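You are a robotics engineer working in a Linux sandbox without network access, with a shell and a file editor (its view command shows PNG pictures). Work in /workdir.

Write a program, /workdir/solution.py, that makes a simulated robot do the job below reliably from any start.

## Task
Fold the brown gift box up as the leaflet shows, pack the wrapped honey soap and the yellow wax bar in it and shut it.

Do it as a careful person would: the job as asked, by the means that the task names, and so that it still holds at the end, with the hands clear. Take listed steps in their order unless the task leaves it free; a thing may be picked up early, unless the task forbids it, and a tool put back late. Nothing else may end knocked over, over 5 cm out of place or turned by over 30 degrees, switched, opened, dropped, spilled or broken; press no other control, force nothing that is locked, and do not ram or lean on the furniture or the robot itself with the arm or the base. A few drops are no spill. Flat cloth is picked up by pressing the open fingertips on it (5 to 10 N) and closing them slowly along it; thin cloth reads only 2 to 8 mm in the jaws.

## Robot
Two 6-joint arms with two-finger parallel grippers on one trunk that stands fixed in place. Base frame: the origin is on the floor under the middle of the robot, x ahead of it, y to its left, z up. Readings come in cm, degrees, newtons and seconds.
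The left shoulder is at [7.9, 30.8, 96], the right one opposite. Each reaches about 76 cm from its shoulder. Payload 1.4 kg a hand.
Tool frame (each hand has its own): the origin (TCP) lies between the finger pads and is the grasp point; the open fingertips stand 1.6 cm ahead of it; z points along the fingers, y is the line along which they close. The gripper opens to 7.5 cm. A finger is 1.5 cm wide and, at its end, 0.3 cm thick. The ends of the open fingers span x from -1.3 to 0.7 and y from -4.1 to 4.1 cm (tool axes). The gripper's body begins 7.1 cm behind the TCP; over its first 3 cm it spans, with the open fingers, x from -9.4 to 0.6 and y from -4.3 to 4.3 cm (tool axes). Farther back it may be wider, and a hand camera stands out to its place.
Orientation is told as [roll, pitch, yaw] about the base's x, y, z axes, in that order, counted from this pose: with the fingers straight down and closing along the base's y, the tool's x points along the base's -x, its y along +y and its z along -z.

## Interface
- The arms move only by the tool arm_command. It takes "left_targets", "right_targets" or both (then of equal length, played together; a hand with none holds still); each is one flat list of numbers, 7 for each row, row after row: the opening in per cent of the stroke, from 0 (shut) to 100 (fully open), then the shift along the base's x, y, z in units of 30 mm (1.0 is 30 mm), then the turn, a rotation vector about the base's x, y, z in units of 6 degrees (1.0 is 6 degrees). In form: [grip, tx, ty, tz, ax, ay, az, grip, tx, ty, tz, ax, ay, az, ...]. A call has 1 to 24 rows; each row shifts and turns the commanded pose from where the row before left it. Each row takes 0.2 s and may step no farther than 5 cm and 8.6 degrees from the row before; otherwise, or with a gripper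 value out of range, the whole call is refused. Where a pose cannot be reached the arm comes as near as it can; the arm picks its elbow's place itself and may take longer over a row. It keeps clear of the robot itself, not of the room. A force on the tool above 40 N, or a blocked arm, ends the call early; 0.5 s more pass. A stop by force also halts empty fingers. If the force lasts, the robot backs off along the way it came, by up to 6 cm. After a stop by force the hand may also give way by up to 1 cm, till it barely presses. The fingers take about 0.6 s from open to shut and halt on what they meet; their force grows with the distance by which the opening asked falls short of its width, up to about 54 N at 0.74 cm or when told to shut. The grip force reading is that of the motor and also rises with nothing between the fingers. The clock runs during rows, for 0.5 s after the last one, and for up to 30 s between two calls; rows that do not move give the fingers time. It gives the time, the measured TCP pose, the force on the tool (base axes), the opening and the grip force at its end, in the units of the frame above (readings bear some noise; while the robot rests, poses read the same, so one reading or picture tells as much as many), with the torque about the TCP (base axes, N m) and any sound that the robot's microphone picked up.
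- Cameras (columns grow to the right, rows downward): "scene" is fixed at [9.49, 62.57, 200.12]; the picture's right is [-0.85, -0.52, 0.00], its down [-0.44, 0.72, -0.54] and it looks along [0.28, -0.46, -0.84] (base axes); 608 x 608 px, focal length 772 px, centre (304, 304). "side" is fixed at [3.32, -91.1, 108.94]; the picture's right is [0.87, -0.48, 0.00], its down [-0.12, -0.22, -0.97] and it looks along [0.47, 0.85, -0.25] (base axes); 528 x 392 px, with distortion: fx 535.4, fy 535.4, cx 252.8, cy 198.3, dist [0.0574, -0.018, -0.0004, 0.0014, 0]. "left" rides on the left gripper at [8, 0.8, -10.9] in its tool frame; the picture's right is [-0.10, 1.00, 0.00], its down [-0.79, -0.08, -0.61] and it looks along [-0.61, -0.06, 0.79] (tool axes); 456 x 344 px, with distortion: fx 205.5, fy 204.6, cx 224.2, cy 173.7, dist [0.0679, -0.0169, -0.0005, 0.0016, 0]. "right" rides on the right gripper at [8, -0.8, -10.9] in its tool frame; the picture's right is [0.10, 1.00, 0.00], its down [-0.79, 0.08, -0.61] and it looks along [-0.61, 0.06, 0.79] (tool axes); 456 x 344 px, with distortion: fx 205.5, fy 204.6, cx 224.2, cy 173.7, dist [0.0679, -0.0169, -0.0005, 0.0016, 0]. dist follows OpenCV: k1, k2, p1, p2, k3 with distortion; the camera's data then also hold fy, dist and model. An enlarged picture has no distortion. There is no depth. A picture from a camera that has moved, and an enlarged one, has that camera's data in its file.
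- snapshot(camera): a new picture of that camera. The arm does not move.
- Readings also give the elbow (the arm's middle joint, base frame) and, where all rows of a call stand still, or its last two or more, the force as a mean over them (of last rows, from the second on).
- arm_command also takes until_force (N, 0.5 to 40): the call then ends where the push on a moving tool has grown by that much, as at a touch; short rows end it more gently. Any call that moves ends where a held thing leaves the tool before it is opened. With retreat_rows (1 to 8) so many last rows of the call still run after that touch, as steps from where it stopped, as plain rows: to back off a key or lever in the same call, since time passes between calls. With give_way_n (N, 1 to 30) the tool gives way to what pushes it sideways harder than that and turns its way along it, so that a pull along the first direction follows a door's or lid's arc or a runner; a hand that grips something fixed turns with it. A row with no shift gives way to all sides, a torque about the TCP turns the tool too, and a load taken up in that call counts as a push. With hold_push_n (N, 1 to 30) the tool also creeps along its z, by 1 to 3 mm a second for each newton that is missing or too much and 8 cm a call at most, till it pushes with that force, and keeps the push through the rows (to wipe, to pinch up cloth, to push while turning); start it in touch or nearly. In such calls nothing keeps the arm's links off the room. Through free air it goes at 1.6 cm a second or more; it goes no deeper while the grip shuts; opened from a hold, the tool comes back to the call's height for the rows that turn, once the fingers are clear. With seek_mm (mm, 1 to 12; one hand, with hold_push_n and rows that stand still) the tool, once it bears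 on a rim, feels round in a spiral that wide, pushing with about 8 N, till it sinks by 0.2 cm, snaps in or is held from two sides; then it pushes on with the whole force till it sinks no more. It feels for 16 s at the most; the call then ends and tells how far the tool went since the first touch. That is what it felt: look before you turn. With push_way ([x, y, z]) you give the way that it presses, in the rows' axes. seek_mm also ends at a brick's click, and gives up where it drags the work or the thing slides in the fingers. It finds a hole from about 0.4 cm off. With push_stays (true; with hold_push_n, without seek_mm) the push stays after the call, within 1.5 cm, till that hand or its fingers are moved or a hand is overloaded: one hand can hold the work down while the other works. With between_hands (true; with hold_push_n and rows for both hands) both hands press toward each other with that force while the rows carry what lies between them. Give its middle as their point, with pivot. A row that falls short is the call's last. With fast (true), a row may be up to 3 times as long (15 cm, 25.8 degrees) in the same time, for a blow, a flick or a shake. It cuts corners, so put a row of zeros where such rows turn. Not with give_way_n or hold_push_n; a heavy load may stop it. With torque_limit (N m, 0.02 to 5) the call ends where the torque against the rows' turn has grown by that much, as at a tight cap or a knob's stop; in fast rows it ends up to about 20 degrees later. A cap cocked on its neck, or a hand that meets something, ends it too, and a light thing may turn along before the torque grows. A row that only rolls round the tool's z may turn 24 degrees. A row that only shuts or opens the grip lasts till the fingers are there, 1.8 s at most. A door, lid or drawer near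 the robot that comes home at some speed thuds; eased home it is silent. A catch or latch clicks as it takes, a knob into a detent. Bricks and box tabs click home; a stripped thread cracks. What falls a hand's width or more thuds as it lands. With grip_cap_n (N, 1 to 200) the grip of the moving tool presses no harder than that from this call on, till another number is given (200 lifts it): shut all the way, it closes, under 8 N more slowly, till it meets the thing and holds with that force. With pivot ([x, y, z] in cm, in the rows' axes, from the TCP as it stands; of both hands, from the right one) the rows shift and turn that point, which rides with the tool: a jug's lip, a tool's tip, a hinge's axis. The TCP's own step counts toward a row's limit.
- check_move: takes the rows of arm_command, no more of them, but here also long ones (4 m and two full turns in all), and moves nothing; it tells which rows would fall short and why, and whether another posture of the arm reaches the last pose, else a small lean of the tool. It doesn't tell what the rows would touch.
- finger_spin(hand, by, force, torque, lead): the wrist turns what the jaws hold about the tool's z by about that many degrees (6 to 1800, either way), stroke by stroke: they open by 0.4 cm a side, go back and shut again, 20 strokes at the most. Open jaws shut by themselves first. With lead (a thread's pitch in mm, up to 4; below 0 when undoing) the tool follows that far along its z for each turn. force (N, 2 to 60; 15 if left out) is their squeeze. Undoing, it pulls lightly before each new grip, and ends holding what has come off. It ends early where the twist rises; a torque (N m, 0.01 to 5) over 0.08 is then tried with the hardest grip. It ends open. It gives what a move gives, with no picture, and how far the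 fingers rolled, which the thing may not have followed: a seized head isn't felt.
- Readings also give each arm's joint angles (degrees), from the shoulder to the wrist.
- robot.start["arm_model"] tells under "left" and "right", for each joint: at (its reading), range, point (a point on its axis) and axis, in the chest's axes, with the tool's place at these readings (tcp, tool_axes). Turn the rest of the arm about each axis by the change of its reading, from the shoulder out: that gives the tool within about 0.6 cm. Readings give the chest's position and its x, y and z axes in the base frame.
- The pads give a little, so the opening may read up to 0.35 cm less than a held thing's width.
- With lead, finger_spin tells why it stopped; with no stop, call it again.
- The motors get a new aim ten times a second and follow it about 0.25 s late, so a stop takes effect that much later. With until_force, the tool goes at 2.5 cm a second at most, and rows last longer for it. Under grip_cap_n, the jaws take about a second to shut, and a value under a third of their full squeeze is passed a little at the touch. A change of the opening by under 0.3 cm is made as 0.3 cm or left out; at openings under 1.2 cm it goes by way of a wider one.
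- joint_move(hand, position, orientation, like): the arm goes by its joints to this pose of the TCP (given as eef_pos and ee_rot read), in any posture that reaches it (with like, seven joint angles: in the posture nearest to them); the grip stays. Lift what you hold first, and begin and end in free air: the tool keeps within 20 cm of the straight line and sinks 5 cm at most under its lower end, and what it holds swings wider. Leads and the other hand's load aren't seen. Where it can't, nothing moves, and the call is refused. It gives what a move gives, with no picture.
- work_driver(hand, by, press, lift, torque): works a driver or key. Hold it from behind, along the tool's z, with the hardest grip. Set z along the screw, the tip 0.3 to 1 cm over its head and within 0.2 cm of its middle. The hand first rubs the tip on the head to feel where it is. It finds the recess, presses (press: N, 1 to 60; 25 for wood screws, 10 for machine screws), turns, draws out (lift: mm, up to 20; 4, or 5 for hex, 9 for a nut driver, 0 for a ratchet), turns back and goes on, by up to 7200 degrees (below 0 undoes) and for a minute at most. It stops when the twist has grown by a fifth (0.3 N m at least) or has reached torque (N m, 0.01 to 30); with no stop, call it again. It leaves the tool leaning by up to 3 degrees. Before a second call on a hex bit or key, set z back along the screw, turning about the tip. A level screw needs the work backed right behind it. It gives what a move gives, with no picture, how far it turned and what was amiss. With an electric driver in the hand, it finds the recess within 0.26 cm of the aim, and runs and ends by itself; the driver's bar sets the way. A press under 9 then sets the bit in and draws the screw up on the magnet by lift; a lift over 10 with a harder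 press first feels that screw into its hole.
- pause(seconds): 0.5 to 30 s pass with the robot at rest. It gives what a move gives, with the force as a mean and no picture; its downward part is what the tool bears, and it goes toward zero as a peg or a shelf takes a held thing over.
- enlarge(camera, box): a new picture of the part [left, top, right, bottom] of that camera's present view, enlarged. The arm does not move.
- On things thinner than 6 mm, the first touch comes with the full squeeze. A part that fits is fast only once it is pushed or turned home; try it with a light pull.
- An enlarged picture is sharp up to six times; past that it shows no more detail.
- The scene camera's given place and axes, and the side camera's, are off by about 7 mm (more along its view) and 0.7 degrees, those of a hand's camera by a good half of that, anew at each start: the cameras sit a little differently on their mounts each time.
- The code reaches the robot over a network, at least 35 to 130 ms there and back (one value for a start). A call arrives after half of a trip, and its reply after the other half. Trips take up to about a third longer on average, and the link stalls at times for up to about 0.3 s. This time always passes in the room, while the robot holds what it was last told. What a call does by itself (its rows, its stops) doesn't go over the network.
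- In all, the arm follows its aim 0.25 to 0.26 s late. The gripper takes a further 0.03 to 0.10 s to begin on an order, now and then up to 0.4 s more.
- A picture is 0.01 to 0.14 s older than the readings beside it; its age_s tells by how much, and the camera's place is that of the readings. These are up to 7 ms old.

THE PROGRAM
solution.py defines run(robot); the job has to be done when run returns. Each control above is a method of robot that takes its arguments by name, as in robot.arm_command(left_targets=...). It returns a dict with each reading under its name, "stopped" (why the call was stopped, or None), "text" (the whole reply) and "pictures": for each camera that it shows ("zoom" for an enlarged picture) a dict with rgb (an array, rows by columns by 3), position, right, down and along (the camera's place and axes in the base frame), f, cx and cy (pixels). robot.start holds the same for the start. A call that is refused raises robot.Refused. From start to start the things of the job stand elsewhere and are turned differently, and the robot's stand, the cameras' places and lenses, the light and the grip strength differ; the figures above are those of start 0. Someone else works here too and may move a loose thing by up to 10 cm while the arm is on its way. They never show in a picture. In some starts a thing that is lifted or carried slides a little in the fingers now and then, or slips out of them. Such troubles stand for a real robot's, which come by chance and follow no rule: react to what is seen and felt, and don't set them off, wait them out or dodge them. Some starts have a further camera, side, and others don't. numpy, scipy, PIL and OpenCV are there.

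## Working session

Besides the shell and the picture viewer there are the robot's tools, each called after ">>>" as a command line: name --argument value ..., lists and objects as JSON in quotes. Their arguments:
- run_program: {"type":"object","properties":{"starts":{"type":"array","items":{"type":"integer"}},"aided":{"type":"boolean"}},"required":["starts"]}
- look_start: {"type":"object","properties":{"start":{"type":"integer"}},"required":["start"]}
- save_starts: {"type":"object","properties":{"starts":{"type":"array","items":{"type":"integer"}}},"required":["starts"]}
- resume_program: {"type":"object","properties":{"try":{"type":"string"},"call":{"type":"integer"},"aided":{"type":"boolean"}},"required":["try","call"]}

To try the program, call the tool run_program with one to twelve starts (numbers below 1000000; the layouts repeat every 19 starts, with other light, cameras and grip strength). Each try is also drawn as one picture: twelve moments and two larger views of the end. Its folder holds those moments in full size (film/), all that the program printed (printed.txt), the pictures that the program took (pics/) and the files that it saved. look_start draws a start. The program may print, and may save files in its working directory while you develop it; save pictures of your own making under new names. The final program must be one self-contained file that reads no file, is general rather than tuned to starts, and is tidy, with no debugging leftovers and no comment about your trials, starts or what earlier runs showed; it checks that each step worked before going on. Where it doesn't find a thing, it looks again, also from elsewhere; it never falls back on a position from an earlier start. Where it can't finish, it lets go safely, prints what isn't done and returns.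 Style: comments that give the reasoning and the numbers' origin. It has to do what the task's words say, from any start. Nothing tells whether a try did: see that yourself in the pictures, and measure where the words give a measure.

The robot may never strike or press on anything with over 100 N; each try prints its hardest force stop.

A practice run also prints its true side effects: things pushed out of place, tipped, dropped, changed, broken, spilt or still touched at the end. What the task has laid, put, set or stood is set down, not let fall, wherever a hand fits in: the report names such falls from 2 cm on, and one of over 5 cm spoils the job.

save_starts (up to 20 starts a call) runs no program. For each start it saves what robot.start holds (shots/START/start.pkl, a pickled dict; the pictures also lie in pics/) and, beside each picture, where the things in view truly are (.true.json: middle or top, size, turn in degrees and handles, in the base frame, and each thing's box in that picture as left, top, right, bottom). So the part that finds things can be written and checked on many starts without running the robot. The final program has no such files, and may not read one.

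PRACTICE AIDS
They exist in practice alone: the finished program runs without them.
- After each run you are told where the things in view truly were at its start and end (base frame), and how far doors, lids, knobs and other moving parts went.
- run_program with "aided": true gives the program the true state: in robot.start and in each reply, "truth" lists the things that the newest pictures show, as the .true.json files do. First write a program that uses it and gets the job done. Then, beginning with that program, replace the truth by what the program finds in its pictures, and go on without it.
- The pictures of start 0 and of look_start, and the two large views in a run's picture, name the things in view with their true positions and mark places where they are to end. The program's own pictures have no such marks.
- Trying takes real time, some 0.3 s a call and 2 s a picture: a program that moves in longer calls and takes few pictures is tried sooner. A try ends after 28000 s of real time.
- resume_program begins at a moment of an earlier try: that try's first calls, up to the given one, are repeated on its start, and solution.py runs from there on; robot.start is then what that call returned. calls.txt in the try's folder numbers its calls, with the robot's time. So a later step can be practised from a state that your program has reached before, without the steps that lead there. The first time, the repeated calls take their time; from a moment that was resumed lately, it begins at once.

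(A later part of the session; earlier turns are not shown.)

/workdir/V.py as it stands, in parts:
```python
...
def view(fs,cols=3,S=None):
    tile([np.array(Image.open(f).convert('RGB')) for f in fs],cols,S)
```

```bash
cd /workdir; cat fin/45_table.py fin/55_arrange.py
```

```text
# ======================================================================================
# The table and the two bars.
# ======================================================================================

GRID_X, GRID_Y = np.arange(6, 90), np.arange(-66, 67)
GRID = block(GRID_X, GRID_Y, (TABLE,)).reshape(len(GRID_X), len(GRID_Y), 3)


def disc(radius):
    span = np.arange(-8, 9)
    return (np.hypot(span[:, None], span) <= radius).astype(np.float32)


def cloth_like(picture):
    """Sunlight makes the cloth a little warmer; the lawn beside the table is greener."""
    return ramp((0.11, 0.2), np.abs(picture.tint - (0.03, 0.04)), 0.02).min(axis=2)


def yellow(picture):
    """Against the cloth, log G/B is 0.1 for card, 0.2 for the soap, 0.5 to 1 for the wax."""
    return ramp(picture.tint[..., 1] - picture.tint[..., 0], 0.33, 0.08)


def wax_like(picture):
    return np.maximum(yellow(picture), np.minimum(picture.cream, 0.5))


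def soap_like(picture):
    """Anything redder than sunlit cloth, but for the wax; the card looks like this too."""
    return np.minimum(ramp(picture.tint[..., 0], 0.135, 0.05), -yellow(picture))


def band_like(picture):
    """The soap's white paper band: redder than cloth, less yellow than card, not dark."""
    return np.minimum.reduce([soap_like(picture), ramp(picture.light, 4.3, 0.2), -picture.cream,
                              ramp(picture.tint[..., 0] - picture.tint[..., 1], -0.05, 0.04)])


def from_above(pictures, colour, height=0, frames=None):
    """What the pictures show at each cell of the grid, steep views counting most. Left out is
    what the robot hides and, if its frames are given, what lies in line with the card."""
    points, total, weights = (GRID + height * Z).reshape(-1, 3), 0, 1e-4
    for picture in pictures:
        eye = picture.eye[:3, 3]
        seen = picture.sample(picture.clear, points) > 0.99
        if frames is not None:
            seen[seen] = np.isinf(first_hit(frames, eye, points[seen] - eye))
        weight = seen * unit(points - eye)[:, 2] ** 4
        total, weights = total + weight * picture.sample(colour(picture), points), weights + weight
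    return (total / weights).reshape(GRID.shape[:2]).astype(np.float32)


def large_patches(cells):
    """The connected parts of a map that are wider and larger than a bar and its shadow."""
    solid = cv2.morphologyEx(cells.astype(np.uint8), cv2.MORPH_OPEN, np.ones((7, 7)))
    count, labels = cv2.connectedComponents(solid)
    return np.isin(labels, [i for i in range(1, count) if np.sum(labels == i) > 200])


def grown(cells, radius):
    return cv2.dilate(cells.astype(np.uint8), disc(radius).astype(np.uint8)) > 0


def commonest(numbers):
    """The whole number that has most of these next to it."""
    return np.convolve(np.bincount(numbers, minlength=3), (1, 2, 1), "same").argmax()


class Table:
    """How far each spot lies inside the table's edge, and how far from the leaflet."""

    def __init__(self, pictures, shape):
        cloth = from_above(pictures, cloth_like)
        # The robot's dark stand, which reaches to x = 14, can pass for cloth.
        green = large_patches((cloth > 0.5) & (GRID[..., 0] > 14))
        # The table stands square to the robot; each edge is where most rows of cloth end.
        near, right, left = (commonest(rows[rows.any(axis=1)].argmax(axis=1))
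                             for rows in (green.T, green, green[:, ::-1]))
        self.near_edge, top = GRID_X[near], np.zeros_like(green)
        top[near:, right:len(GRID_Y) - left] = True
        card = on_blank(apply(inverse(on_table(*shape[:3])), GRID))
        # What stands on the table hides the cloth under it from all sides. It must stay as it
        # is, and the robot's own stand is in the way as well.
        covered = top & (cloth < -0.6) & ~grown(card, 1)
        fixed = (grown(large_patches(covered), 2) & covered) | (norm(GRID[..., :2]) < 9)
        self.edge, self.free = (distance_transform_edt(cells) - distance_transform_edt(~cells)
                                for cells in (top, ~fixed))

    @staticmethod
    def read(chart, points):
        cells = (points - GRID[0, 0]).reshape(-1, 3).T[:2]
        return map_coordinates(chart, cells, order=1, mode="nearest").reshape(points.shape[:-1])

    def inside(self, points):
        return self.read(self.edge, points)

    def room(self, points):
        return self.read(self.free, points)


class Bar:
    """A cuboid with its length along the x of its pose. Its looks are parts of it: a length
    and that part's colour."""

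    ALONG = np.linspace(-1, 1, 9)
    EDGES = np.r_[block(ALONG, (-1, 1), (-1, 1)), block((-1, 1), ALONG[1:-1], (-1, 1)),
                  block((-1, 1), (-1, 1), (0,))]

    def __init__(self, name, size, looks, table):
        self.name, self.size, self.looks, self.table = name, np.array(size), looks, table
        self.pose = None

    def lying(self, x, y, yaw, on=0):
        return shifted(on_table(x, y, yaw), (on + self.size[2] / 2) * Z)

    def distance(self, points):
        """Of points from the bar's footprint."""
        return norm(np.maximum(np.abs(apply(inverse(self.pose), points)) - self.size / 2, 0)[..., :2])

    def probes(self, views, frames, guess, grow):
        """For each picture and look: points just inside and outside of the edges that it shows."""
        for picture, length, colour, image in views:
            half, eye = np.r_[length, self.size[1:]] / 2, picture.eye[:3, 3]
            inner, outer = (self.EDGES * (half + by) for by in (-grow, grow))
            rays = apply(guess, outer) - eye
            card = first_hit(frames, eye, rays)
            keep = (card > 0.98) & (picture.sample(picture.clear, eye + rays) > 0.99)
            # The soap doesn't stand out from the leaflet, and only its band does from the card.
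            if colour is not wax_like:
                keep &= self.table.room(eye + rays * (TABLE - eye[2]) / rays[:, 2:]) > 0
            if colour is soap_like:
                keep &= np.isinf(card)
            yield picture, image, inner[keep], outer[keep]

    def fit(self, pictures, frames, guess, ways=(0, 1, 5), turns=(0,)):
        """The pose near a guess at which the edges part the bar's colours from the rest, and
        how well (0 to 1). It moves in three of the six ways, in its own frame."""
        views = [(picture, length, colour, colour(picture) * picture.clear)
                 for picture in pictures for length, colour in self.looks]
        grid = np.zeros((125, 6))
        grid[:, ways] = block(*[np.arange(-2, 3)] * 3)
        grid[:, 3:] *= 12       # degrees that move the bar's end by about 1 cm
        for step, grow in ((0.8, 0.6), (0.5, 0.5), (0.25, 0.3), (0.1, 0.2)):
            trials = np.array([guess @ nudged(pose(rot(Z, deg)), step * by) for deg in turns for by in grid])
            scores, hits, turns = 0, [], (0,)
            for picture, image, *points in self.probes(views, frames, guess, grow):
                inner, outer = (picture.sample(image, np.einsum("tij,nj->tni", trials[:, :3, :3], p)
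                                               + trials[:, None, :3, 3]) for p in points)
                scores = scores + (inner - outer / 2).sum(axis=1)
                hits.append(np.stack([inner > 0, outer < 0], axis=2))
            best = np.argmax(scores)
            guess = trials[best]
        hits = np.concatenate(hits, axis=1)[best]
        # Two of three edges make the contour in a typical view; only those have the rest outside.
        return guess, min(hits[:, 0].mean(), 2 * hits[:, 1].mean()) if len(hits) > 25 else 0

    def find(self, pictures, shape, within=200):
        """Look for the bar lying within so many cm of where it was; tell whether it is there."""
        dev_find(self, pictures, shape, within)  #DEV
        frames, mark = panel_frames(shape), 0
        ring = disc(7.5) - disc(6)
        for _, colour in self.looks:
            chart = from_above(pictures, colour, self.size[2] / 2, frames if colour is soap_like else None)
            mark = (mark + cv2.filter2D(chart, -1, disc(1.5) / disc(1.5).sum())
                    - 2 * cv2.filter2D(np.maximum(chart, 0), -1, ring / ring.sum()))
        mark[(self.table.edge < 4) | (self.table.free < 2) | (GRID[..., 0] > 80)] = -9
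        if self.pose is not None:
            mark[norm(GRID - self.pose[:3, 3]) > within] = -9
        needed, found = 0.65, False
        for _ in range(5):
            spot = GRID[np.unravel_index(mark.argmax(), mark.shape)]
            mark[norm(GRID - spot) < 5] = -9
            # The three pictures that show the spot best: unhidden, and large.
            shown = {p: p.sample(p.clear, spot + block((-3, 0, 3), (-3, 0, 3), (1,))).mean() for p in pictures}
            near = sorted((p for p in pictures if shown[p] > 0.3),
                          key=lambda p: (shown[p] < 0.7, norm(p.eye[:3, 3] - spot) / p.f))[:3]
            if near and needed < 0.8:
                in_box = np.isfinite(first_hit(frames[:1], spot + Z, -Z[None]))[0]
                fitted, quality = self.fit(near, frames, self.lying(*spot[:2], 0, in_box * CARD),
                                           turns=(0, 45, 90, 135))
                dev_bar(self, near, fitted, quality)  #DEV
                if quality > needed:
                    self.pose, needed, found = fitted, quality, True
        return found


def both_bars(table):
    return [Bar("soap", (7.8, 5.1, 2.1), ((7.8, soap_like), (3.7, band_like)), table),
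            Bar("wax bar", (8.6, 3.6, 1.7), ((8.6, wax_like),), table)]


# ======================================================================================
# Arranging the table. The hands lean well only from their own sides, so the blank is
# folded in two places: first with its lid to one side, then turned with its lid far.
# ======================================================================================

FLAT_RIM = RIM_POINT[::4] * (1, 1, 0)
BASE_RIM = RIM_POINT[np.abs(RIM_POINT[:, 1]) < 5.6][::3] * (1, 1, 0)    # with both walls up
# Spots to press on: the middles of the larger panels.
PRESS_SPOTS = np.array([(u * s, v, CARD) for s in (1, -1) for u, v in (
    (5, -8.5), (5, 0), (5, 8.5), (4.5, 17), (4, 25), (11.3, -8.3), (11.3, 8.3), (10.8, 17.5),
    (12.5, 0), (19, 0))])
PACKING_LEANS = (33, 30, 36, 26)    # at which the hand fits between the front wall and the lid


def route(table, start, goal, rim, middle=ZERO):
    """Poses from start to goal that keep a rim off the leaflet, and what that way costs.
    The way may bulge to any side."""
    turn, a, b = wrap(yaw_of(goal) - yaw_of(start)), apply(start, middle), apply(goal, middle)
    shares = np.linspace(0, 1, 2 + int(norm(b - a) / 1.2 + abs(turn) / 4))
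    straight = np.array([shifted(about(a, Z, s * turn), s * (b - a)) @ start for s in shares])
    rims, bow = np.array([apply(m, rim) for m in straight]), sin(180 * shares)[:, None]

    def cost(bulge):
        room = table.room(rims + (bow * bulge)[:, None]).min(axis=1)
        inside = table.inside(a + shares[:, None] * (b - a) + bow * bulge)
        return (np.mean(np.maximum(1.5 - room, 0) ** 2) * 10 + np.mean(np.maximum(7 - inside, 0) ** 2)
                + 0.1 * norm(bulge))

    bulge = min(block((-5, -2.5, 0, 3), (-6, -3, 0, 3, 6), (0,)), key=cost)
    return [shifted(m, k * bulge) for m, k in zip(straight, bow)], cost(bulge)


def choose_places(table, box):
    """Where to fold the walls, and where to do the rest: the poses that suit the arms best,
    with the floor on the table and room behind the box."""
    def second_cost(x):
        room = table.room(block((x + 6,), (-12, -6, 0, 6, 12), (0,))).min()
        return abs(x - 38) + 2 * max(0, 11 - room) + 3 * max(0, 8 - table.inside(x * X))

    second = on_table(min(np.arange(35, 40.1, 0.5), key=second_cost), 0, -90)

    def first_cost(place):
        return (0.3 * abs(place[0, 3] - 33) + max(0, 8 - table.inside(place[:3, 3]))
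                + 0.04 * abs(wrap(yaw_of(place) - yaw_of(box)))
                + route(table, box, place, FLAT_RIM, CENTROID)[1]
                + route(table, place, second, BASE_RIM)[1])

    return min((on_table(x, 0, yaw) for x in (31.5, 33, 34.5) for yaw in (5, 175)), key=first_cost), second


def pointing(arm, place):
    """The shut fingertip at a place. The farther that is, the more the hand has to lean."""
    away = (place - arm.points[1]) * (1, 1, 0)
    bearing = np.degrees(np.arctan2(away[1], away[0]))
    lean = np.interp(norm(away), (25, 40, 50, 60, 68), (0, 8, 20, 34, 43))
    return tool_at(place, rot(Z, bearing) @ rot(Y, -lean) @ rot(Z, -0.55 * bearing) @ DOWN)


def drag(hands, tracks):
    """Press a fingertip of each given arm on something and move it along its track. The pads
    grip (friction 1) better than things do on the cloth (0.7)."""
    paths = {arm: [pointing(arm, place) for place in track] for arm, track in tracks.items()}

    def all_move(waypoints, step):
        first, *second = (waypoints(arm, path) for arm, path in paths.items())
        hands.move(next(iter(paths)), *first, beside=sum(second, []), step=step)

    def pulling(arm, path):
        return [To(m, force=6 * (0.7 * way - Z)) for m, way in zip(path[1:], unit(np.diff(tracks[arm], axis=0)))]

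    for arm in paths:
        arm.bias = np.zeros(6)
    all_move(lambda arm, path: [To(shifted(path[0], 7 * Z), 0, ZERO, TIP)], 3)
    all_move(lambda arm, path: [shifted(path[0], Z)], 2)
    all_move(lambda arm, path: [path[0], To(force=-6 * Z)], 0.4)
    all_move(pulling, 3)
    # Lift from where the fingers are, not from where they were aimed, or they drag on.
    all_move(lambda arm, path: [To(hands.where(arm), force=-6 * Z), To(force=ZERO),
                                shifted(hands.where(arm), Z), shifted(hands.where(arm), 9 * Z)], 3)


def plan_stroke(job, way):
    """Two fingertip tracks, far apart, that carry the blank along as much of a way as can be."""
    hands, table = job.hands, job.table
    tracks = np.stack([apply(m, PRESS_SPOTS) for m in way], axis=1)
    # The fingers creep over the card by up to a third of their way, and must not leave it.
    crept = np.stack([apply(inverse(m), apply(m, PRESS_SPOTS) * 4 / 3 - tracks[:, 0] / 3) for m in way], axis=1)
    usable = on_blank(crept) & (table.inside(tracks) > 2.5) & (table.room(tracks) > 11) & (tracks[..., 0] > 26)
    left, right = (usable & (norm(tracks[..., :2] - arm.points[1, :2]) < 58)
                   & (arm.side * tracks[..., 1] > -9) for arm in hands.arms)
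    apart = tracks[:, None, :, 1] - tracks[None, :, :, 1]
    counts = np.cumprod(left[:, None] & right[None] & (apart > 19), axis=2)[..., :14].sum(axis=2)
    merit = counts + 0.2 * np.minimum(norm(tracks[:, None, 0] - tracks[None, :, 0]), 32)
    for best in np.argsort(-merit, axis=None)[:25]:
        pair = np.unravel_index(best, merit.shape)
        count = counts[pair]
        stroke = {arm: tracks[i, :count] for arm, i in zip(hands.arms, pair)}
        if count > 1 and all(arm.reaches([pointing(arm, p) for p in track[::-3]] + [pointing(arm, track[0])])
                             for arm, track in stroke.items()):
            return stroke, way[count - 1]
    raise Trouble("the hands find no hold on the blank")


def place_blank(job, goal, leeway=1):
    hands, eyes = job.hands, job.eyes
    for leeway in leeway + np.maximum(np.arange(12) - 5, 0) / 5:     # less strict after many strokes
        miss = difference(goal, eyes.box)
        if norm(miss[:3]) < 1.2 * leeway and abs(miss[5]) < 4 * leeway:
            return
        stroke, end = plan_stroke(job, route(job.table, eyes.box, goal, FLAT_RIM, CENTROID)[0])
        log("stroke", *[t[i][:2] for t in stroke.values() for i in (0, -1)], "to", end[:2, 3], yaw_of(end))  #DEV
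        drag(hands, stroke)
        eyes.expect(end)
        eyes.look(moved=3)
    raise Trouble("the blank does not follow the fingers")


def grasp_on(bar, flip, lean):
    """The hand's pose in a bar's frame: across its width, the fingertips 0.75 over its bottom."""
    return tool_at((0.75 - bar.size[2] / 2) * Z, rot(Z, flip) @ rot(Y, -lean) @ DOWN)


def nearer_arm(hands, bar):
    return hands.left if bar.pose[1, 3] > 0 else hands.right


def footprint(bar, place):
    """The first two coordinates of the bar's four corners."""
    return apply(place, block((-1, 1), (-1, 1), (0,)) * bar.size / 2)[:, :2]


def in_box(job, bar):
    middle = apply(inverse(job.eyes.box), bar.pose[:3, 3])
    return bool(job.locked) and (np.abs(middle[:2]) < (SIDE, WALL)).all()


def plan_grasp(job, bar, leans, onward):
    """A grasp that is in reach, as are the poses to which onward(grasp) carries the bar."""
    arm = nearer_arm(job.hands, bar)
    for flip in sorted((0, 180), key=lambda flip: abs(wrap(yaw_of(bar.pose) + flip))):
        for lean in leans if abs(wrap(yaw_of(bar.pose) + flip)) < 100 else ():
            grasp = grasp_on(bar, flip, lean)
            poses = [m @ grasp for m in [shifted(bar.pose, 7 * Z), bar.pose] + onward(grasp)]
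            body = np.array([apply(m, hand_parts(OPEN)[2]) for m in poses[:2]])
            if job.table.room(body).min() > -2 and job.hands.can_follow(arm, poses):
                return grasp
    return None


def peer_into_box(job, arm):
    """Pictures, among them one of the box's whole floor. For that the hand has to be turned,
    which it does beside the box, where its fins clear the lid."""
    x, y = job.eyes.box[0, 3] - 4.5, arm.side * job.eyes.box[1, 3]
    beside = hand_pose(arm, x, y + 27, 15, 8, 10, 85)
    job.hands.travel(arm, To(beside, OPEN), hand_pose(arm, x, y + 9, 12, 8, 10, 85))
    job.eyes.glance()
    job.hands.travel(arm, beside)
    park(job.hands, arm)
    return job.eyes.pictures


def look_for(job, bar, within=15):
    """Find a bar from where the hands are, else from a few other places at their own sides."""
    hands, eyes = job.hands, job.eyes
    arm = nearer_arm(hands, bar) if bar.pose is not None else hands.left
    if bar.find([eyes.shoot(arm.name)], eyes.shape, within):
        return
    park(hands, *hands.arms)
    pictures = [eyes.shoot("scene", np.array([45, 0, TABLE]), 60)]
    for arm in (arm, hands.other(arm)):
        for place in SIDE_VIEWS:
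            if bar.find(pictures, eyes.shape):
                return park(hands, *hands.arms)
            hands.travel(arm, hand_pose(arm, *place))
            pictures.append(eyes.shoot(arm.name))
        park(hands, arm)
        if job.locked:
            pictures += peer_into_box(job, arm)
    if not bar.find(pictures, eyes.shape):
        raise Trouble(f"the {bar.name} was not found")


def pick_up(job, bar, leans, onward, gap=OPEN):
    """Grip a bar where it lies. Returns the arm and the grasp, or None if none is in reach."""
    hands = job.hands
    for _ in range(4):
        arm, before = nearer_arm(hands, bar), bar.pose
        grasp = plan_grasp(job, bar, leans, onward)
        if grasp is None:
            return None
        # Someone may move the bar meanwhile, so look again from right above it. In the box
        # it can't be seen well from there, but it can't have gone far either.
        hover = shifted(bar.pose @ grasp, 7 * Z)
        arch = min(8, norm(difference(hover, arm.aim.pose)[:2]) / 2)
        hands.travel(arm, To(blend(arm.aim.pose, shifted(hover, arch * Z), 0.7), gap, ZERO, TIP), hover)
        if not in_box(job, bar):
            look_for(job, bar)
        if bar.pose[:3, 0] @ before[:3, 0] < 0:
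            bar.pose = bar.pose @ pose(rot(Z, 180))
        miss = difference(shifted(bar.pose @ grasp, 7 * Z), arm.aim.pose)
        if norm(miss[:3]) > 1.5 or norm(miss[3:]) > 12:
            continue
        hands.move(arm, shifted(bar.pose @ grasp, 2.5 * Z), step=1.5)
        hands.settle(arm)
        hands.move(arm, bar.pose @ grasp, step=0.8)
        hands.settle(arm)
        if abs(hands.grip(arm, 0, 20) - bar.size[1]) < 0.6:
            arm.trail = [arm.aim.pose]
            return arm, grasp
        let_loose(hands, arm, gap)
        look_for(job, bar)
    raise Trouble(f"the {bar.name} could not be gripped")


def carry(job, arm, bar, grasp, places, step):
    """Take the bar in the jaws through these places."""
    for place in places:
        job.hands.move(arm, place @ grasp, step=step)
        if job.hands.gap(arm) < bar.size[1] - 0.6:
            raise Trouble(f"the {bar.name} slipped out")
        arm.trail.append(arm.aim.pose)
        bar.pose = place
    job.hands.settle(arm)


def let_loose(hands, arm, gap):
    arm.trail = []
    hands.grip(arm, min(gap, OPEN))
    hands.travel(arm, shifted(arm.aim.pose, 7 * Z), step=1.5)


def in_the_way(job, bar):
    """Does the bar lie where the card or the hands will come low over the table?"""
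    zone = block(np.arange(22, 56), np.arange(-33, 34), (TABLE,))
    return bar.distance(zone).min() < 1 or bar.distance(job.swept).min() < 2.5


def spare_places(job, bar):
    """Places at the bar's side of the table that are out of the way, the handiest first."""
    side, trial = nearer_arm(job.hands, bar).side, copy(bar)
    others = np.array([b.pose[:3, 3] for b in job.bars if b is not bar])
    spots = block(np.arange(30, 58, 2), side * np.arange(24, 50, 1.5), (TABLE,))
    for spot in sorted(spots, key=lambda spot: norm(spot - (40, side * 39, TABLE))):
        trial.pose = bar.lying(*spot[:2], 0)
        if (job.table.inside(spot) > 5 and job.table.room(spot) > 13 and norm(others - spot).min() > 12
                and not in_the_way(job, trial)):
            yield trial.pose


def draw_aside(job, bar):
    """Where a bar can't be gripped, draw it toward the hand's side with a fingertip on its top."""
    arm, top = nearer_arm(job.hands, bar), apply(bar.pose, bar.size * Z / 2)
    pull = unit((np.array([42, 32 * arm.side, 0]) - top) * (1, 1, 0))
    drag(job.hands, {arm: top + np.arange(0, 10, 1.2)[:, None] * pull})
    bar.pose = shifted(bar.pose, 8 * pull)
    look_for(job, bar)
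    park(job.hands, arm)


def set_aside(job, bar):
    """Carry a bar, a centimetre over the table, to where it is out of the way and lies straight."""
    hands = job.hands
    place = next(spare_places(job, bar), None)
    if place is None:
        raise Trouble(f"there is no room for the {bar.name}")

    def onward(grasp):
        goal = place @ pose(rot(Z, 0 if grasp[1, 1] > 0 else 180))
        return [shifted(blend(bar.pose, goal, share), Z) for share in np.linspace(0, 1, 5)] + [goal]

    held = pick_up(job, bar, (12, 0, 24, 32), onward)
    if not held:
        return draw_aside(job, bar)
    arm, grasp = held
    *over, goal = onward(grasp)
    carry(job, arm, bar, grasp, over, 2)
    carry(job, arm, bar, grasp, [goal], 0.4)
    let_loose(hands, arm, bar.size[1] + 1.6)
    look_for(job, bar)
    park(hands, arm)


def arrange(job):
    """Find everything, set the bars aside and bring the blank to its first place."""
    hands, eyes = job.hands, job.eyes
    eyes.floor = []
    pictures = survey(hands, eyes, moved=30)
    job.table = Table(pictures, eyes.shape)
    eyes.ignore_floor(job.table.near_edge)
    job.bars = both_bars(job.table)
    for bar in job.bars:
        if not bar.find(pictures, eyes.shape):
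            look_for(job, bar)
    first, job.place = choose_places(job.table, eyes.box)
    job.first_place = first
    log("places", first[:2, 3], yaw_of(first), job.place[:2, 3])  #DEV
    job.swept = np.concatenate(
        [apply(m, FLAT_RIM) for m in route(job.table, eyes.box, first, FLAT_RIM, CENTROID)[0]]
        + [apply(m, BASE_RIM) for m in route(job.table, first, job.place, BASE_RIM)[0]])
    for bar in job.bars:
        for _ in range(4):
            if not in_the_way(job, bar) and plan_grasp(job, bar, PACKING_LEANS, lambda grasp: []) is not None:
                break
            set_aside(job, bar)
    eyes.look(moved=1)
    place_blank(job, first)
    # The fine work is done here, so this is where the arms should be known best.
    survey(hands, eyes, moved=0.3)
    place_blank(job, first)
    eyes.begin_folding()
```

```bash
cd /workdir; cat fin/40_vision.py; cat V.py C.py c3.py
```

```text
# ======================================================================================
# Seeing. The card is found by laying its model's outline onto the edges in pictures.
# ======================================================================================

# Colour is taken as (log R/G, log R/B), which hardly changes with the light's strength.
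# Against the green cloth the card reads (0.34, 0.44), the pale wall and the leaflet about
# (0.2, 0.2), the soap's wrapper (0.3, 0.6) and the wax (0.5, 1.3).
CARD_TINT = np.array([0.34, 0.44])

Outline = namedtuple("Outline", "panel point out free")


class Picture:
    """An undistorted picture, where it was taken from, and what its pixels look like."""

    def __init__(self, camera, data, locate, errors):
        self.camera, self.f, self.centre = camera, data["f"], np.array([data["cx"], data["cy"]])
        self.locate, self.eye, self.slope = locate, locate(errors), None
        self.rgb, self.truth, self.n = data["rgb"], data.get("truth"), DEV.n  #DEV
        # A little blur and a floor of 6 grey levels keep the grain out of dark parts.
        logs = np.log(cv2.GaussianBlur(data["rgb"].astype(np.float32), (0, 0), 0.7) + 6)
        self.tint = logs[..., :1] - logs[..., 1:]
        self.light, self.glare = logs[..., 1], logs[..., 0] > np.log(248)
        # In glare the wax and the soap's wrapper both fade to cream: log G/B is 0.26 or more
        # for these, and less than 0.2 for white paper.
        self.cream = np.where(self.glare, ramp(logs[..., 1] - logs[..., 2], 0.23, 0.04), -1)
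        self.clear = np.ones(self.light.shape, np.uint8)    # 0 where the robot is in the way

    def cloth_tint(self):
        """The cloth's colour. Cloth and card fill most of the table before the robot, so look
        for two common colours that differ as these two do."""
        spots = block(np.arange(24, 60), np.arange(-40, 40), (TABLE,))
        spots = spots[(self.sample(self.clear, spots) > 0.99) & (self.sample(self.light, spots) > 4)]
        tints = np.stack([self.sample(self.tint[..., i], spots) for i in (0, 1)], axis=1)

        def near(red):
            return tints[np.abs(tints[:, 0] - red) < 0.06]

        red = max(np.arange(-0.6, 0.2, 0.02),
                  key=lambda r: len(near(r)) ** 0.5 + 0.8 * len(near(r + CARD_TINT[0])) ** 0.5)
        return np.median(np.r_[near(red), near(red + CARD_TINT[0]) - CARD_TINT], axis=0)

    def balance(self, cloth):
        """Take out the camera's colour cast; card is then > 0, anything else < 0."""
        self.tint = self.tint - cloth.astype(np.float32)
        # Where red is at the top of its range, it is truly higher. Cloth is never that bright.
        self.tint += (self.glare * np.maximum(0.3 - self.tint[..., 0], 0))[..., None]
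        self.card = ramp(self.tint, (0.17, 0.3), 0.1).min(axis=2)

    def pixels(self, points):
        local = (points - self.eye[:3, 3]) @ self.eye[:3, :3]
        return self.centre - 0.5 + self.f * local[..., :2] / np.maximum(local[..., 2:], 0.01)

    def sample(self, image, points):
        """The image's values where it shows these points; 0 outside the picture."""
        pixels = self.pixels(points)
        return map_coordinates(image, [pixels[..., 1], pixels[..., 0]], order=1, output=float)

    def hide(self, points):
        """Mark a convex part of the robot as in the way."""
        points = points[(points - self.eye[:3, 3]) @ self.eye[:3, 2] > 1]
        if len(points) > 2:
            cv2.fillConvexPoly(self.clear, cv2.convexHull(self.pixels(points).astype(np.int32)), 0)

    def outline(self, frames, whole=False):
        """The card's visible contour: free (nothing of it behind) or in front of itself."""
        eye, rotations = self.eye[:3, 3], frames[RIM_PANEL, :3, :3]
        point = np.einsum("nij,nj->ni", rotations, RIM_POINT) + frames[RIM_PANEL, :3, 3]
        outward, face = np.einsum("nij,nj->ni", rotations, RIM_OUT), rotations[:, :, 2]
        along, ray = np.cross(face, outward), point - eye
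        out = unit(np.cross(ray, along))
        out *= np.sign((out * outward).sum(axis=1))[:, None]
        # Of the cut edge's two sides, the one that lies farther out makes the contour.
        point = point + face * CARD / 2 * np.sign((out * face).sum(axis=1))[:, None]
        keep = (whole | (self.sample(self.clear, point) > 0.99)) & (norm(np.cross(unit(ray), along)) > 0.3)
        ray, past = ray[keep], (point + 0.25 * out)[keep] - eye
        hidden_by = (1 - first_hit(frames, eye, ray)) * norm(ray)
        behind = first_hit(frames, eye, past)
        # Card beyond a crease lies in much the same plane; that makes no contour.
        drop = ((np.minimum(behind, 9)[:, None] * past - ray) * face[keep]).sum(axis=1)
        free = np.isinf(behind)
        seen = (hidden_by < 0.4) & (free | (((behind - 1) * norm(ray) > 1.2) & (np.abs(drop) > 0.5)))
        keep[keep] = seen
        return Outline(RIM_PANEL[keep], point[keep], out[keep], free[seen])

    def crossings(self, outline, reach):
        """How far out of each contour point the nearest fitting edge lies (inf: none)."""
        step = max(0.05, reach / 25)
        wide = max(1, round(0.2 / step))
        count = int(reach / step) + wide + 1
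        offsets = np.arange(-count, count + 1) * step
        points = outline.point[:, None] + offsets[:, None] * outline.out[:, None]
        card, light, clear = (self.sample(image, points)
                              for image in (self.card, self.light, self.clear))

        def beside(values, by):
            return values[:, wide + by:values.shape[1] - wide - 1 + by]

        # A free edge is where card colour ends.
        inner, outer = beside(card, 0), beside(card, 1)
        ends = ((inner > 0) & (outer <= 0) & (beside(card, -wide) > 0)
                & (beside(card, wide + 1) < -0.3))
        # Card before card shows only as a step in brightness, of 15 % at least.
        jump = np.abs(beside(light, wide) - beside(light, 1 - wide))
        steps = ((jump > 0.15) & (jump >= np.roll(jump, 1, axis=1))
                 & (jump > np.roll(jump, -1, axis=1)) & (beside(card, wide + 1) > 0))
        free = outline.free[:, None]
        where = offsets[wide:-wide - 1] + step * np.where(
            free, inner / np.maximum(inner - outer, 1e-6), 0.5)
        found = np.where(free, ends, steps) & (beside(clear, -wide) * beside(clear, wide + 1) > 0.99)
        where = np.where(found, where, np.inf)
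        return where[np.arange(len(where)), np.abs(where).argmin(axis=1)]

    def agreement(self, shape):
        """For each contour point: its panel, whether it is free, whether an edge is there."""
        outline = self.outline(panel_frames(shape))
        return outline.panel, outline.free, np.abs(self.crossings(outline, 0.35)) < 0.35

    def equations(self, shape, reach, ignored):
        """Misses between model and picture (cm), their weights, and how they change with the
        shape and with a nudge of the camera."""
        frames = panel_frames(shape)
        outline = self.outline(frames)
        miss = self.crossings(outline, reach)
        found = np.isfinite(miss) & ~ignored[outline.panel]
        point, out = outline.point[found], outline.out[found]

        def turning(centre):
            return np.radians(np.cross(point - centre, out))

        by_fold = np.stack([turning(apply(frame, panel.point)) @ (frame[:3, :3] @ panel.axis)
                            for frame, panel in zip(frames, PANELS.values())], axis=1)
        by_shape = np.c_[out[:, :2], turning(np.r_[shape[:2], 0])[:, 2],
                         by_fold * CARRIED_BY[outline.panel[found]]]
        by_camera = -np.c_[out, turning(self.eye[:3, 3])]
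        return miss[found], np.where(outline.free[found], 1, 0.3), by_shape, by_camera


def slopes(function, at):
    """How a vector changes with each of its function's arguments."""
    return np.stack([(function(at + step) - function(at)) / 0.01 for step in 0.01 * np.eye(len(at))],
                    axis=1)


def slide_outline(pictures, shape, reach, turn, step):
    """The shape, shifted and turned on a grid to where its outline best parts card from cloth."""
    shifts = block(*[np.arange(-reach, reach + 0.1, step)] * 2, (0,))
    turns = np.arange(-turn, turn + 0.1, 3 * step)
    scores, middle = np.zeros((len(turns), len(shifts))), np.r_[shape[:2], 0]
    for picture in pictures:
        outline = picture.outline(panel_frames(shape), whole=True)
        point, out = (a[outline.free][::3] for a in (outline.point, outline.out))
        for score, deg in zip(scores, turns):
            inner, outer = (picture.sample(picture.card * picture.clear, shifts[:, None]
                                           + apply(about(middle, Z, deg), point + by * out))
                            for by in (-0.7 * step, 0.7 * step))
            score += (inner - outer).sum(axis=1)
    i, j = np.unravel_index(scores.argmax(), scores.shape)
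    return np.r_[shape[:2] + shifts[j, :2], shape[2] + turns[i], shape[3:]]


class Eyes:
    """A Kalman filter over the card's shape and the errors of both arms and the scene camera.
    While the card lies flat it is the target on which all of these are measured."""

    SHAPE = slice(0, 20)
    ERRORS = {"scene": slice(20, 26), "left": slice(26, 48), "right": slice(48, 70)}
    NO_PANEL = np.zeros(len(PANELS), bool)

    def __init__(self, hands):
        self.hands, self.cloth, self.sway = hands, {}, 0
        self.calibrating, self.floor, self.pictures = True, [], []
        self.cameras = hands.robot.start["pictures"]
        # The blank lies flat somewhere within the arms' reach.
        self.mean = np.r_[42, np.zeros(25), ARM_ERRORS, ARM_ERRORS]
        self.covariance = np.diag(np.r_[30, 30, 180, [0.05] * 17, [0.8] * 6, ARM_SPREAD, ARM_SPREAD] ** 2)

    @property
    def shape(self):
        return self.mean[self.SHAPE]

    @property
    def box(self):
        return on_table(*self.mean[:3])

    def angle(self, name):
        return self.mean[3 + INDEX[name]]

    def expect(self, box):
        self.mean[:3] = box[0, 3], box[1, 3], yaw_of(box)

    def expect_angles(self, angles):
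        for name, angle in angles.items():
            self.mean[3 + INDEX[name]] = angle

    def lock(self, angles):
        """These creases can move no more."""
        self.expect_angles(angles)
        for name in angles:
            i = 3 + INDEX[name]
            self.covariance[i] = self.covariance[:, i] = self.sway[i - 3] = 0
            self.covariance[i, i] = 0.01

    def ignore_floor(self, edge):
        """The wooden floor before the table's near edge has the card's colour."""
        self.floor = [block(edge - np.arange(0, 60, 3), np.arange(-90, 91, 3), (TABLE,))]

    def robot_parts(self, camera):
        """Convex parts that cover the robot as far as it can stand in this camera's view."""
        cube = block(*[(-4, 4)] * 3)
        parts = [block((-15, 14), (-50, 50), (84, 91))] if camera == "scene" else []
        for arm in self.hands.arms:
            tool, hand = self.hands.where(arm), hand_parts(self.hands.gap(arm))
            if arm.name == camera:
                parts += [apply(tool, part) for part in hand[:3]]
                continue
            bones = np.r_[arm.chain(arm.read_joints(self.hands.reading))[1][1:5], [apply(tool, (-4.4, 0, -11))]]
            parts += [apply(tool, part) for part in hand]
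            parts += [np.r_[a + cube, b + cube] for a, b in zip(bones, bones[1:])]
        return parts

    def shoot(self, camera, middle=None, half=30):
        """Take a picture; the scene camera is zoomed to half cm around a middle. Enlarged
        pictures come without distortion, so the hands' cameras are 'enlarged' in full."""
        known = self.cameras[camera]
        size = np.array(known["rgb"].shape[1::-1])
        if camera == "scene":
            middle = apply(self.box, (0, 4, 4)) if middle is None else middle
            local = apply(inverse(camera_pose(known)), middle)
            centre = np.array([known["cx"], known["cy"]]) + known["f"] * local[:2] / local[2]
            radius = min(half * known["f"] / local[2], size.min() / 2)
            corner = np.clip(centre - radius, 0, size - 2 * radius)
            frame = np.r_[corner, corner + 2 * radius]

            def locate(errors):
                return nudged(camera_pose(known), errors)
        else:
            arm, frame = getattr(self.hands, camera), np.r_[0, 0, size]
            tool = arm.locator(self.hands.reading)

            def locate(errors):
                return tool(errors) @ nudged(arm.camera, errors[12:18])

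        reply = self.hands.call("enlarge", camera=camera, box=[int(n) for n in frame])
        reply["pictures"]["zoom"]["truth"] = reply.get("truth")  #DEV
        picture = Picture(camera, reply["pictures"]["zoom"], locate, self.mean[self.ERRORS[camera]])
        for part in self.robot_parts(camera) + self.floor:
            picture.hide(part)
        if camera not in self.cloth:
            self.cloth[camera] = picture.cloth_tint()
        picture.balance(self.cloth[camera])
        return picture

    def accept(self, mean, covariance):
        self.mean, self.covariance = mean, covariance
        for arm in self.hands.arms:
            arm.errors = mean[self.ERRORS[arm.name]]
            arm.aim = arm.aim._replace(pose=arm.model(arm.aim.joints, arm.errors))

    def fit(self, pictures, shape, reaches, covariance, ignored=NO_PANEL):
        """The filter's update, begun from a shape; each round looks for edges less far (cm).
        Each picture also gets six unknowns of its own for the joints' play."""
        count = len(self.mean)
        prior = np.r_[self.mean, np.zeros(6 * len(pictures))]
        play = np.concatenate([PLAY / (20 if p.camera == "scene" else 1) for p in pictures])
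        known = np.diag(np.r_[np.zeros(count), play ** -2])
        known[:count, :count] = np.linalg.inv(covariance)
        state = np.r_[shape, prior[len(shape):]]
        links = []
        for i, picture in enumerate(pictures):
            columns = self.ERRORS[picture.camera]
            link = np.zeros((columns.stop - columns.start, len(state)))
            link[:, columns], link[:6, count + 6 * i:count + 6 * i + 6] = np.eye(len(link)), np.eye(6)
            links.append(link)
            if picture.slope is None:
                picture.slope = slopes(lambda e: difference(picture.locate(e), picture.eye), link @ state)
        for reach in reaches:
            rows = []
            for picture, link in zip(pictures, links):
                picture.eye = picture.locate(link @ state)
                miss, weight, by_shape, by_camera = picture.equations(state[self.SHAPE], reach, ignored)
                slope = by_camera @ picture.slope @ link
                slope[:, self.SHAPE] = by_shape
                rows.append((miss, weight, slope))
            miss, weight, slope = map(np.concatenate, zip(*rows))
            step = np.zeros(len(state))
            for _ in range(4):      # weigh down the edges that belong to something else
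                trust = weight / (1 + ((slope @ step - miss) / (0.35 * reach)) ** 2) ** 2
                trust /= (0.1 + 0.3 * reach) ** 2
                information = known + slope.T @ (slope * trust[:, None])
                step = np.linalg.solve(information, slope.T @ (trust * miss) + known @ (prior - state))
            state = state + step
        for picture, link in zip(pictures, links):
            picture.eye = picture.locate(link @ state)
        return state[:count], np.linalg.inv(information)[:count, :count]

    @staticmethod
    def merit(pictures, shape, ignored=NO_PANEL):
        """Contour points that lie on edges count for a shape, the others against it."""
        panel, free, found = map(np.concatenate, zip(*(p.agreement(shape) for p in pictures)))
        return np.sum(np.where(free, 1, 0.5) * (found - 0.45) * ~ignored[panel])

    def scan(self, pictures, shape, folds):
        """Try each crease through its range, leaving out the panels that hang on later ones."""
        loose = [INDEX[name] for name in folds]
        for name, (low, high) in folds.items():
            index = loose.pop(0)
            later = CARRIED_BY[:, loose].any(axis=1)
            # Steps that move the farthest edge by about half a centimetre.
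            angles = np.arange(low, high + 1, {"back": 1.5, "floor": 1.5, "lid": 2}.get(name, 4))
            trials = np.tile(shape, (len(angles), 1))
            trials[:, 3 + index] = angles
            shape = max(trials, key=lambda trial: self.merit(pictures, trial, later))
        return shape

    def absorb(self, pictures, moved=0.5, folds=None):
        """Update the card's shape from pictures, after it may have moved by about so many cm
        and the creases in folds may have gone to any angle within their (low, high).
        Tells whether the model fits them; if not, nothing is changed."""
        folds = folds or {}
        loose = [INDEX[name] for name in folds]
        ignored = CARRIED_BY[:, loose].any(axis=1)
        fits = []
        for search in (None, (12, 36, 1.5), (27, 180, 3))[2 * (moved > 20):]:
            shape, slack = self.shape.copy(), np.zeros(len(self.mean))
            slack[:3] = np.array([1, 1, 3]) * (search[0] if search else moved)
            slack[self.SHAPE][3:] = self.sway
            slack[self.SHAPE][3:][loose] = 40
            covariance = self.covariance + np.diag(slack ** 2)
            for name, (low, high) in folds.items():
                shape[3 + INDEX[name]] = np.clip(self.angle(name), low, high)
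            if search:
                shape = slide_outline(pictures, shape, *search)
            reaches = (3.5, 3, 2.5, 2, 1.5, 1, 0.7)[0 if search or self.calibrating or moved > 1 else 3:]
            placed = self.fit(pictures, shape, reaches, covariance, ignored)[0][self.SHAPE]
            # Two guesses at the creases: as the scan has them, and as they were expected.
            for guess, first in [(self.scan(pictures, placed, folds), ())] + [(shape, reaches)] * bool(folds):
                mean, spread = self.fit(pictures, guess, first + (1, 0.7, 0.5, 0.35, 0.3), covariance)
                _, free, found = map(np.concatenate, zip(*(p.agreement(mean[self.SHAPE]) for p in pictures)))
                fits.append((self.merit(pictures, mean[self.SHAPE]), found[free], mean, spread,
                             [p.eye for p in pictures]))
            _, found, mean, covariance, eyes = max(fits, key=lambda fit: fit[0])
            for picture, eye in zip(pictures, eyes):
                picture.eye = eye
            dev_fit(self, pictures, mean, covariance, found, folds)  #DEV
            if len(found) < 50:     # too little of the card is in view to tell
                return False
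            if found.mean() > 0.8:  # a right fit has some 90 % of the free contour on edges
                break
        if found.mean() > 0.6:
            self.accept(mean, covariance)
        return found.mean() > 0.6

    def glance(self, moved=0.5, folds=None):
        """Measure the card anew from where the hands are, if enough of it is to be seen."""
        self.pictures = [self.shoot(camera) for camera in ("left", "right", "scene")]
        return self.absorb(self.pictures, moved, folds)

    def look(self, moved=0.5, folds=None):
        if not self.glance(moved, folds):
            raise Trouble("the box is not to be seen as expected")

    def measure_fingertips(self, arm, pictures):
        """Tie a hand's camera to its open fingertips. They are what stays dark in all of its
        pictures; their ends lie at x = 0.6, y = +-3.9, z = 1.55 in the tool frame."""
        view = pictures[0]
        light = np.percentile([p.light for p in pictures], 70, axis=0)
        columns = self.ERRORS[arm.name]

        def expected(errors):
            local = apply(inverse(nudged(arm.camera, errors[12:18])), block((0.6,), (-3.9, 3.9), (1.55,)))
            return (view.centre - 0.5 + view.f * local[:, :2] / local[:, 2:]).ravel()

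        seen = []
        for x, y in expected(self.mean[columns]).reshape(2, 2).astype(int):
            window = light[y - 14:y + 22, x - 14:x + 15]
            dark = window < np.log(np.exp([np.percentile(window, 5), np.median(window[:5])]).mean())
            top = np.argmax(dark.sum(axis=1) >= 2)
            seen += [x - 14 + np.nonzero(dark[top:top + 4])[1].mean(), y - 14 + top - 0.5]
        slope = np.zeros((4, len(self.mean)))
        slope[:, columns] = slopes(expected, self.mean[columns])
        miss = seen - expected(self.mean[columns])
        spread = np.linalg.inv(slope @ self.covariance @ slope.T + 0.7 ** 2 * np.eye(4))   # 0.7 px of error
        log("tips", arm.name, miss, miss @ spread @ miss)  #DEV
        if miss @ spread @ miss < 25:
            gain = self.covariance @ slope.T @ spread
            self.accept(self.mean + gain @ miss, self.covariance - gain @ slope @ self.covariance)

    def begin_folding(self):
        """A folded box is a worse target than the flat blank: keep the errors as they are now,
        and let creases sway by a few degrees from one look to the next."""
        self.covariance = np.diag(np.r_[np.ones(20), np.full(50, 1e-6)])
        self.calibrating, self.sway = False, np.r_[0.3, np.full(len(PANELS) - 1, 4.0)]


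import glob,pickle,json,time,os
from PIL import Image
for f in sorted(glob.glob('/workdir/fin/*.py'))+['/workdir/dev.py']: exec(compile(open(f).read(),f,'exec'))
np.set_printoptions(precision=2,suppress=True,linewidth=170)
def rundir(run='last'): return sorted(glob.glob('/workdir/runs/*'))[-1] if run=='last' else sorted(glob.glob('/workdir/runs/%s*'%run))[-1]
def tile(T,cols,S=None):
    if S: T=[cv2.resize(t,(S,int(t.shape[0]*S/t.shape[1])),interpolation=cv2.INTER_AREA) for t in T]
    h=max(t.shape[0] for t in T); w=max(t.shape[1] for t in T); W=np.zeros((h*((len(T)+cols-1)//cols),w*cols,3),np.uint8)
    for i,t in enumerate(T): W[i//cols*h:i//cols*h+t.shape[0],i%cols*w:i%cols*w+t.shape[1]]=t
    Image.fromarray(W).save('/workdir/pics/sheet.png')
def shot(s): return pickle.load(open('/workdir/shots/%d/start.pkl'%s,'rb'))
def shot_truth(s):
    tr={}
    for f in glob.glob(f'/workdir/shots/{s}/pics/*.true.json'):
        for t in json.load(open(f))['things']: tr[t['name']]=t
    return tr
def load_pics(path):
    out=[]
    for d in pickle.load(open(path,'rb')):
        p=Picture(d['camera'],d,lambda e:d['eye'],None); p.clear=np.unpackbits(d['clear'])[:p.light.size].reshape(p.light.shape); p.balance(d['cloth']); out.append(p)
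    return out
def view(fs,cols=3,S=None):
    tile([np.array(Image.open(f).convert('RGB')) for f in fs],cols,S)
from V import *
import V
V.log=lambda *a:None; V.keep=lambda *a:None
def case(f):
    d=pickle.load(open(f,'rb')); run=os.path.dirname(f); ps=[]
    calls=[int(l.split()[0]) for l in open(run+'/calls.txt') if 'enlarge' in l]; files=sorted(glob.glob(run+'/pics/*_zoom.png'),key=lambda f:int(os.path.basename(f).split('_')[0]))
    at=dict(zip(calls[::-1],files[::-1]))
    for q in d['pics']:
        rgb=np.array(Image.open(at[q['n']]).convert('RGB'))
        p=Picture(q['camera'],dict(rgb=rgb,f=q['f'],cx=q['cx'],cy=q['cy']),lambda e,q=q:q['eye'],None); p.clear=cv2.imdecode(q['clear'],0); p.balance(q['cloth']); p.n=q['n']; ps.append(p)
    T=Table.__new__(Table); vars(T).update(d['table'])
    bar=[b for b in both_bars(T) if b.name==d['name']][0]; bar.pose=d['pose']
    return d,ps,bar
def crop(p,c,r=8,S=200,img=None):
    img=p.rgb if img is None else img
    Q=p.pixels(np.array(c)+block((-r,r),(-r,r),(0,))); m=p.pixels(np.array(c)); R=max(np.abs(Q-m).max()*.8,10); k=S/2/R
    return cv2.warpAffine(img,np.array([[k,0,S/2-k*m[0]],[0,k,S/2-k*m[1]]]),(S,S))
def gray(v): return np.repeat(np.uint8(127+127*np.clip(v,-1,1))[...,None],3,2)
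from C import *
import sys,re
fs=sorted(glob.glob('runs/08[5-9]_*/find*.pkl')+glob.glob('runs/09*/find*.pkl'))
fs=[f for f in fs if 'start100' not in f or int(f[-7:-4])<135]
bad=0;n=0;t0=time.time()
for f in fs:
    d,ps,bar=case(f)
    if d['t'] is None: continue
    errs=re.findall(r'box .*?\(err (\S+) (\S+)',open(os.path.dirname(f)+'/log.txt').read()); off=np.median(np.array(errs[-30:],float),axis=0)
    qs=[]; V.dev_bar=lambda b,p,M,q: qs.append((q,''.join(x.camera[0] for x in p))); V.dev_find=lambda *a:None
    ok=bar.find(ps,d['shape'],d['within']); n+=1
    if ok:
        e=bar.pose[:2,3]-d['t'][:2]-off; a=wrap(yaw_of(bar.pose)-d['t'][3],180)
        if norm(e)>.75 or abs(a)>6: bad+=1; print(f[5:],bar.name[:4],len(ps),'OFF',e,'%.0f'%a,'q%.2f %s'%max(qs),'in' if d['t'][2]>75.08-(bar.name!='soap')*.1 else '')
    else: bad+=1; print(f[5:],bar.name[:4],''.join(p.camera[0] for p in ps),'MISS','q%.2f %s'%max(qs) if qs else '')
print(bad,n,time.time()-t0)
```

```bash
cd /workdir; python3 -c "
from V import *
view(['runs/092_start314/fit001.jpg','runs/092_start314/fit042.jpg','runs/092_start314/fit060.jpg','runs/092_start314/fit062.jpg'],2)"
```

```text
(no output)
```

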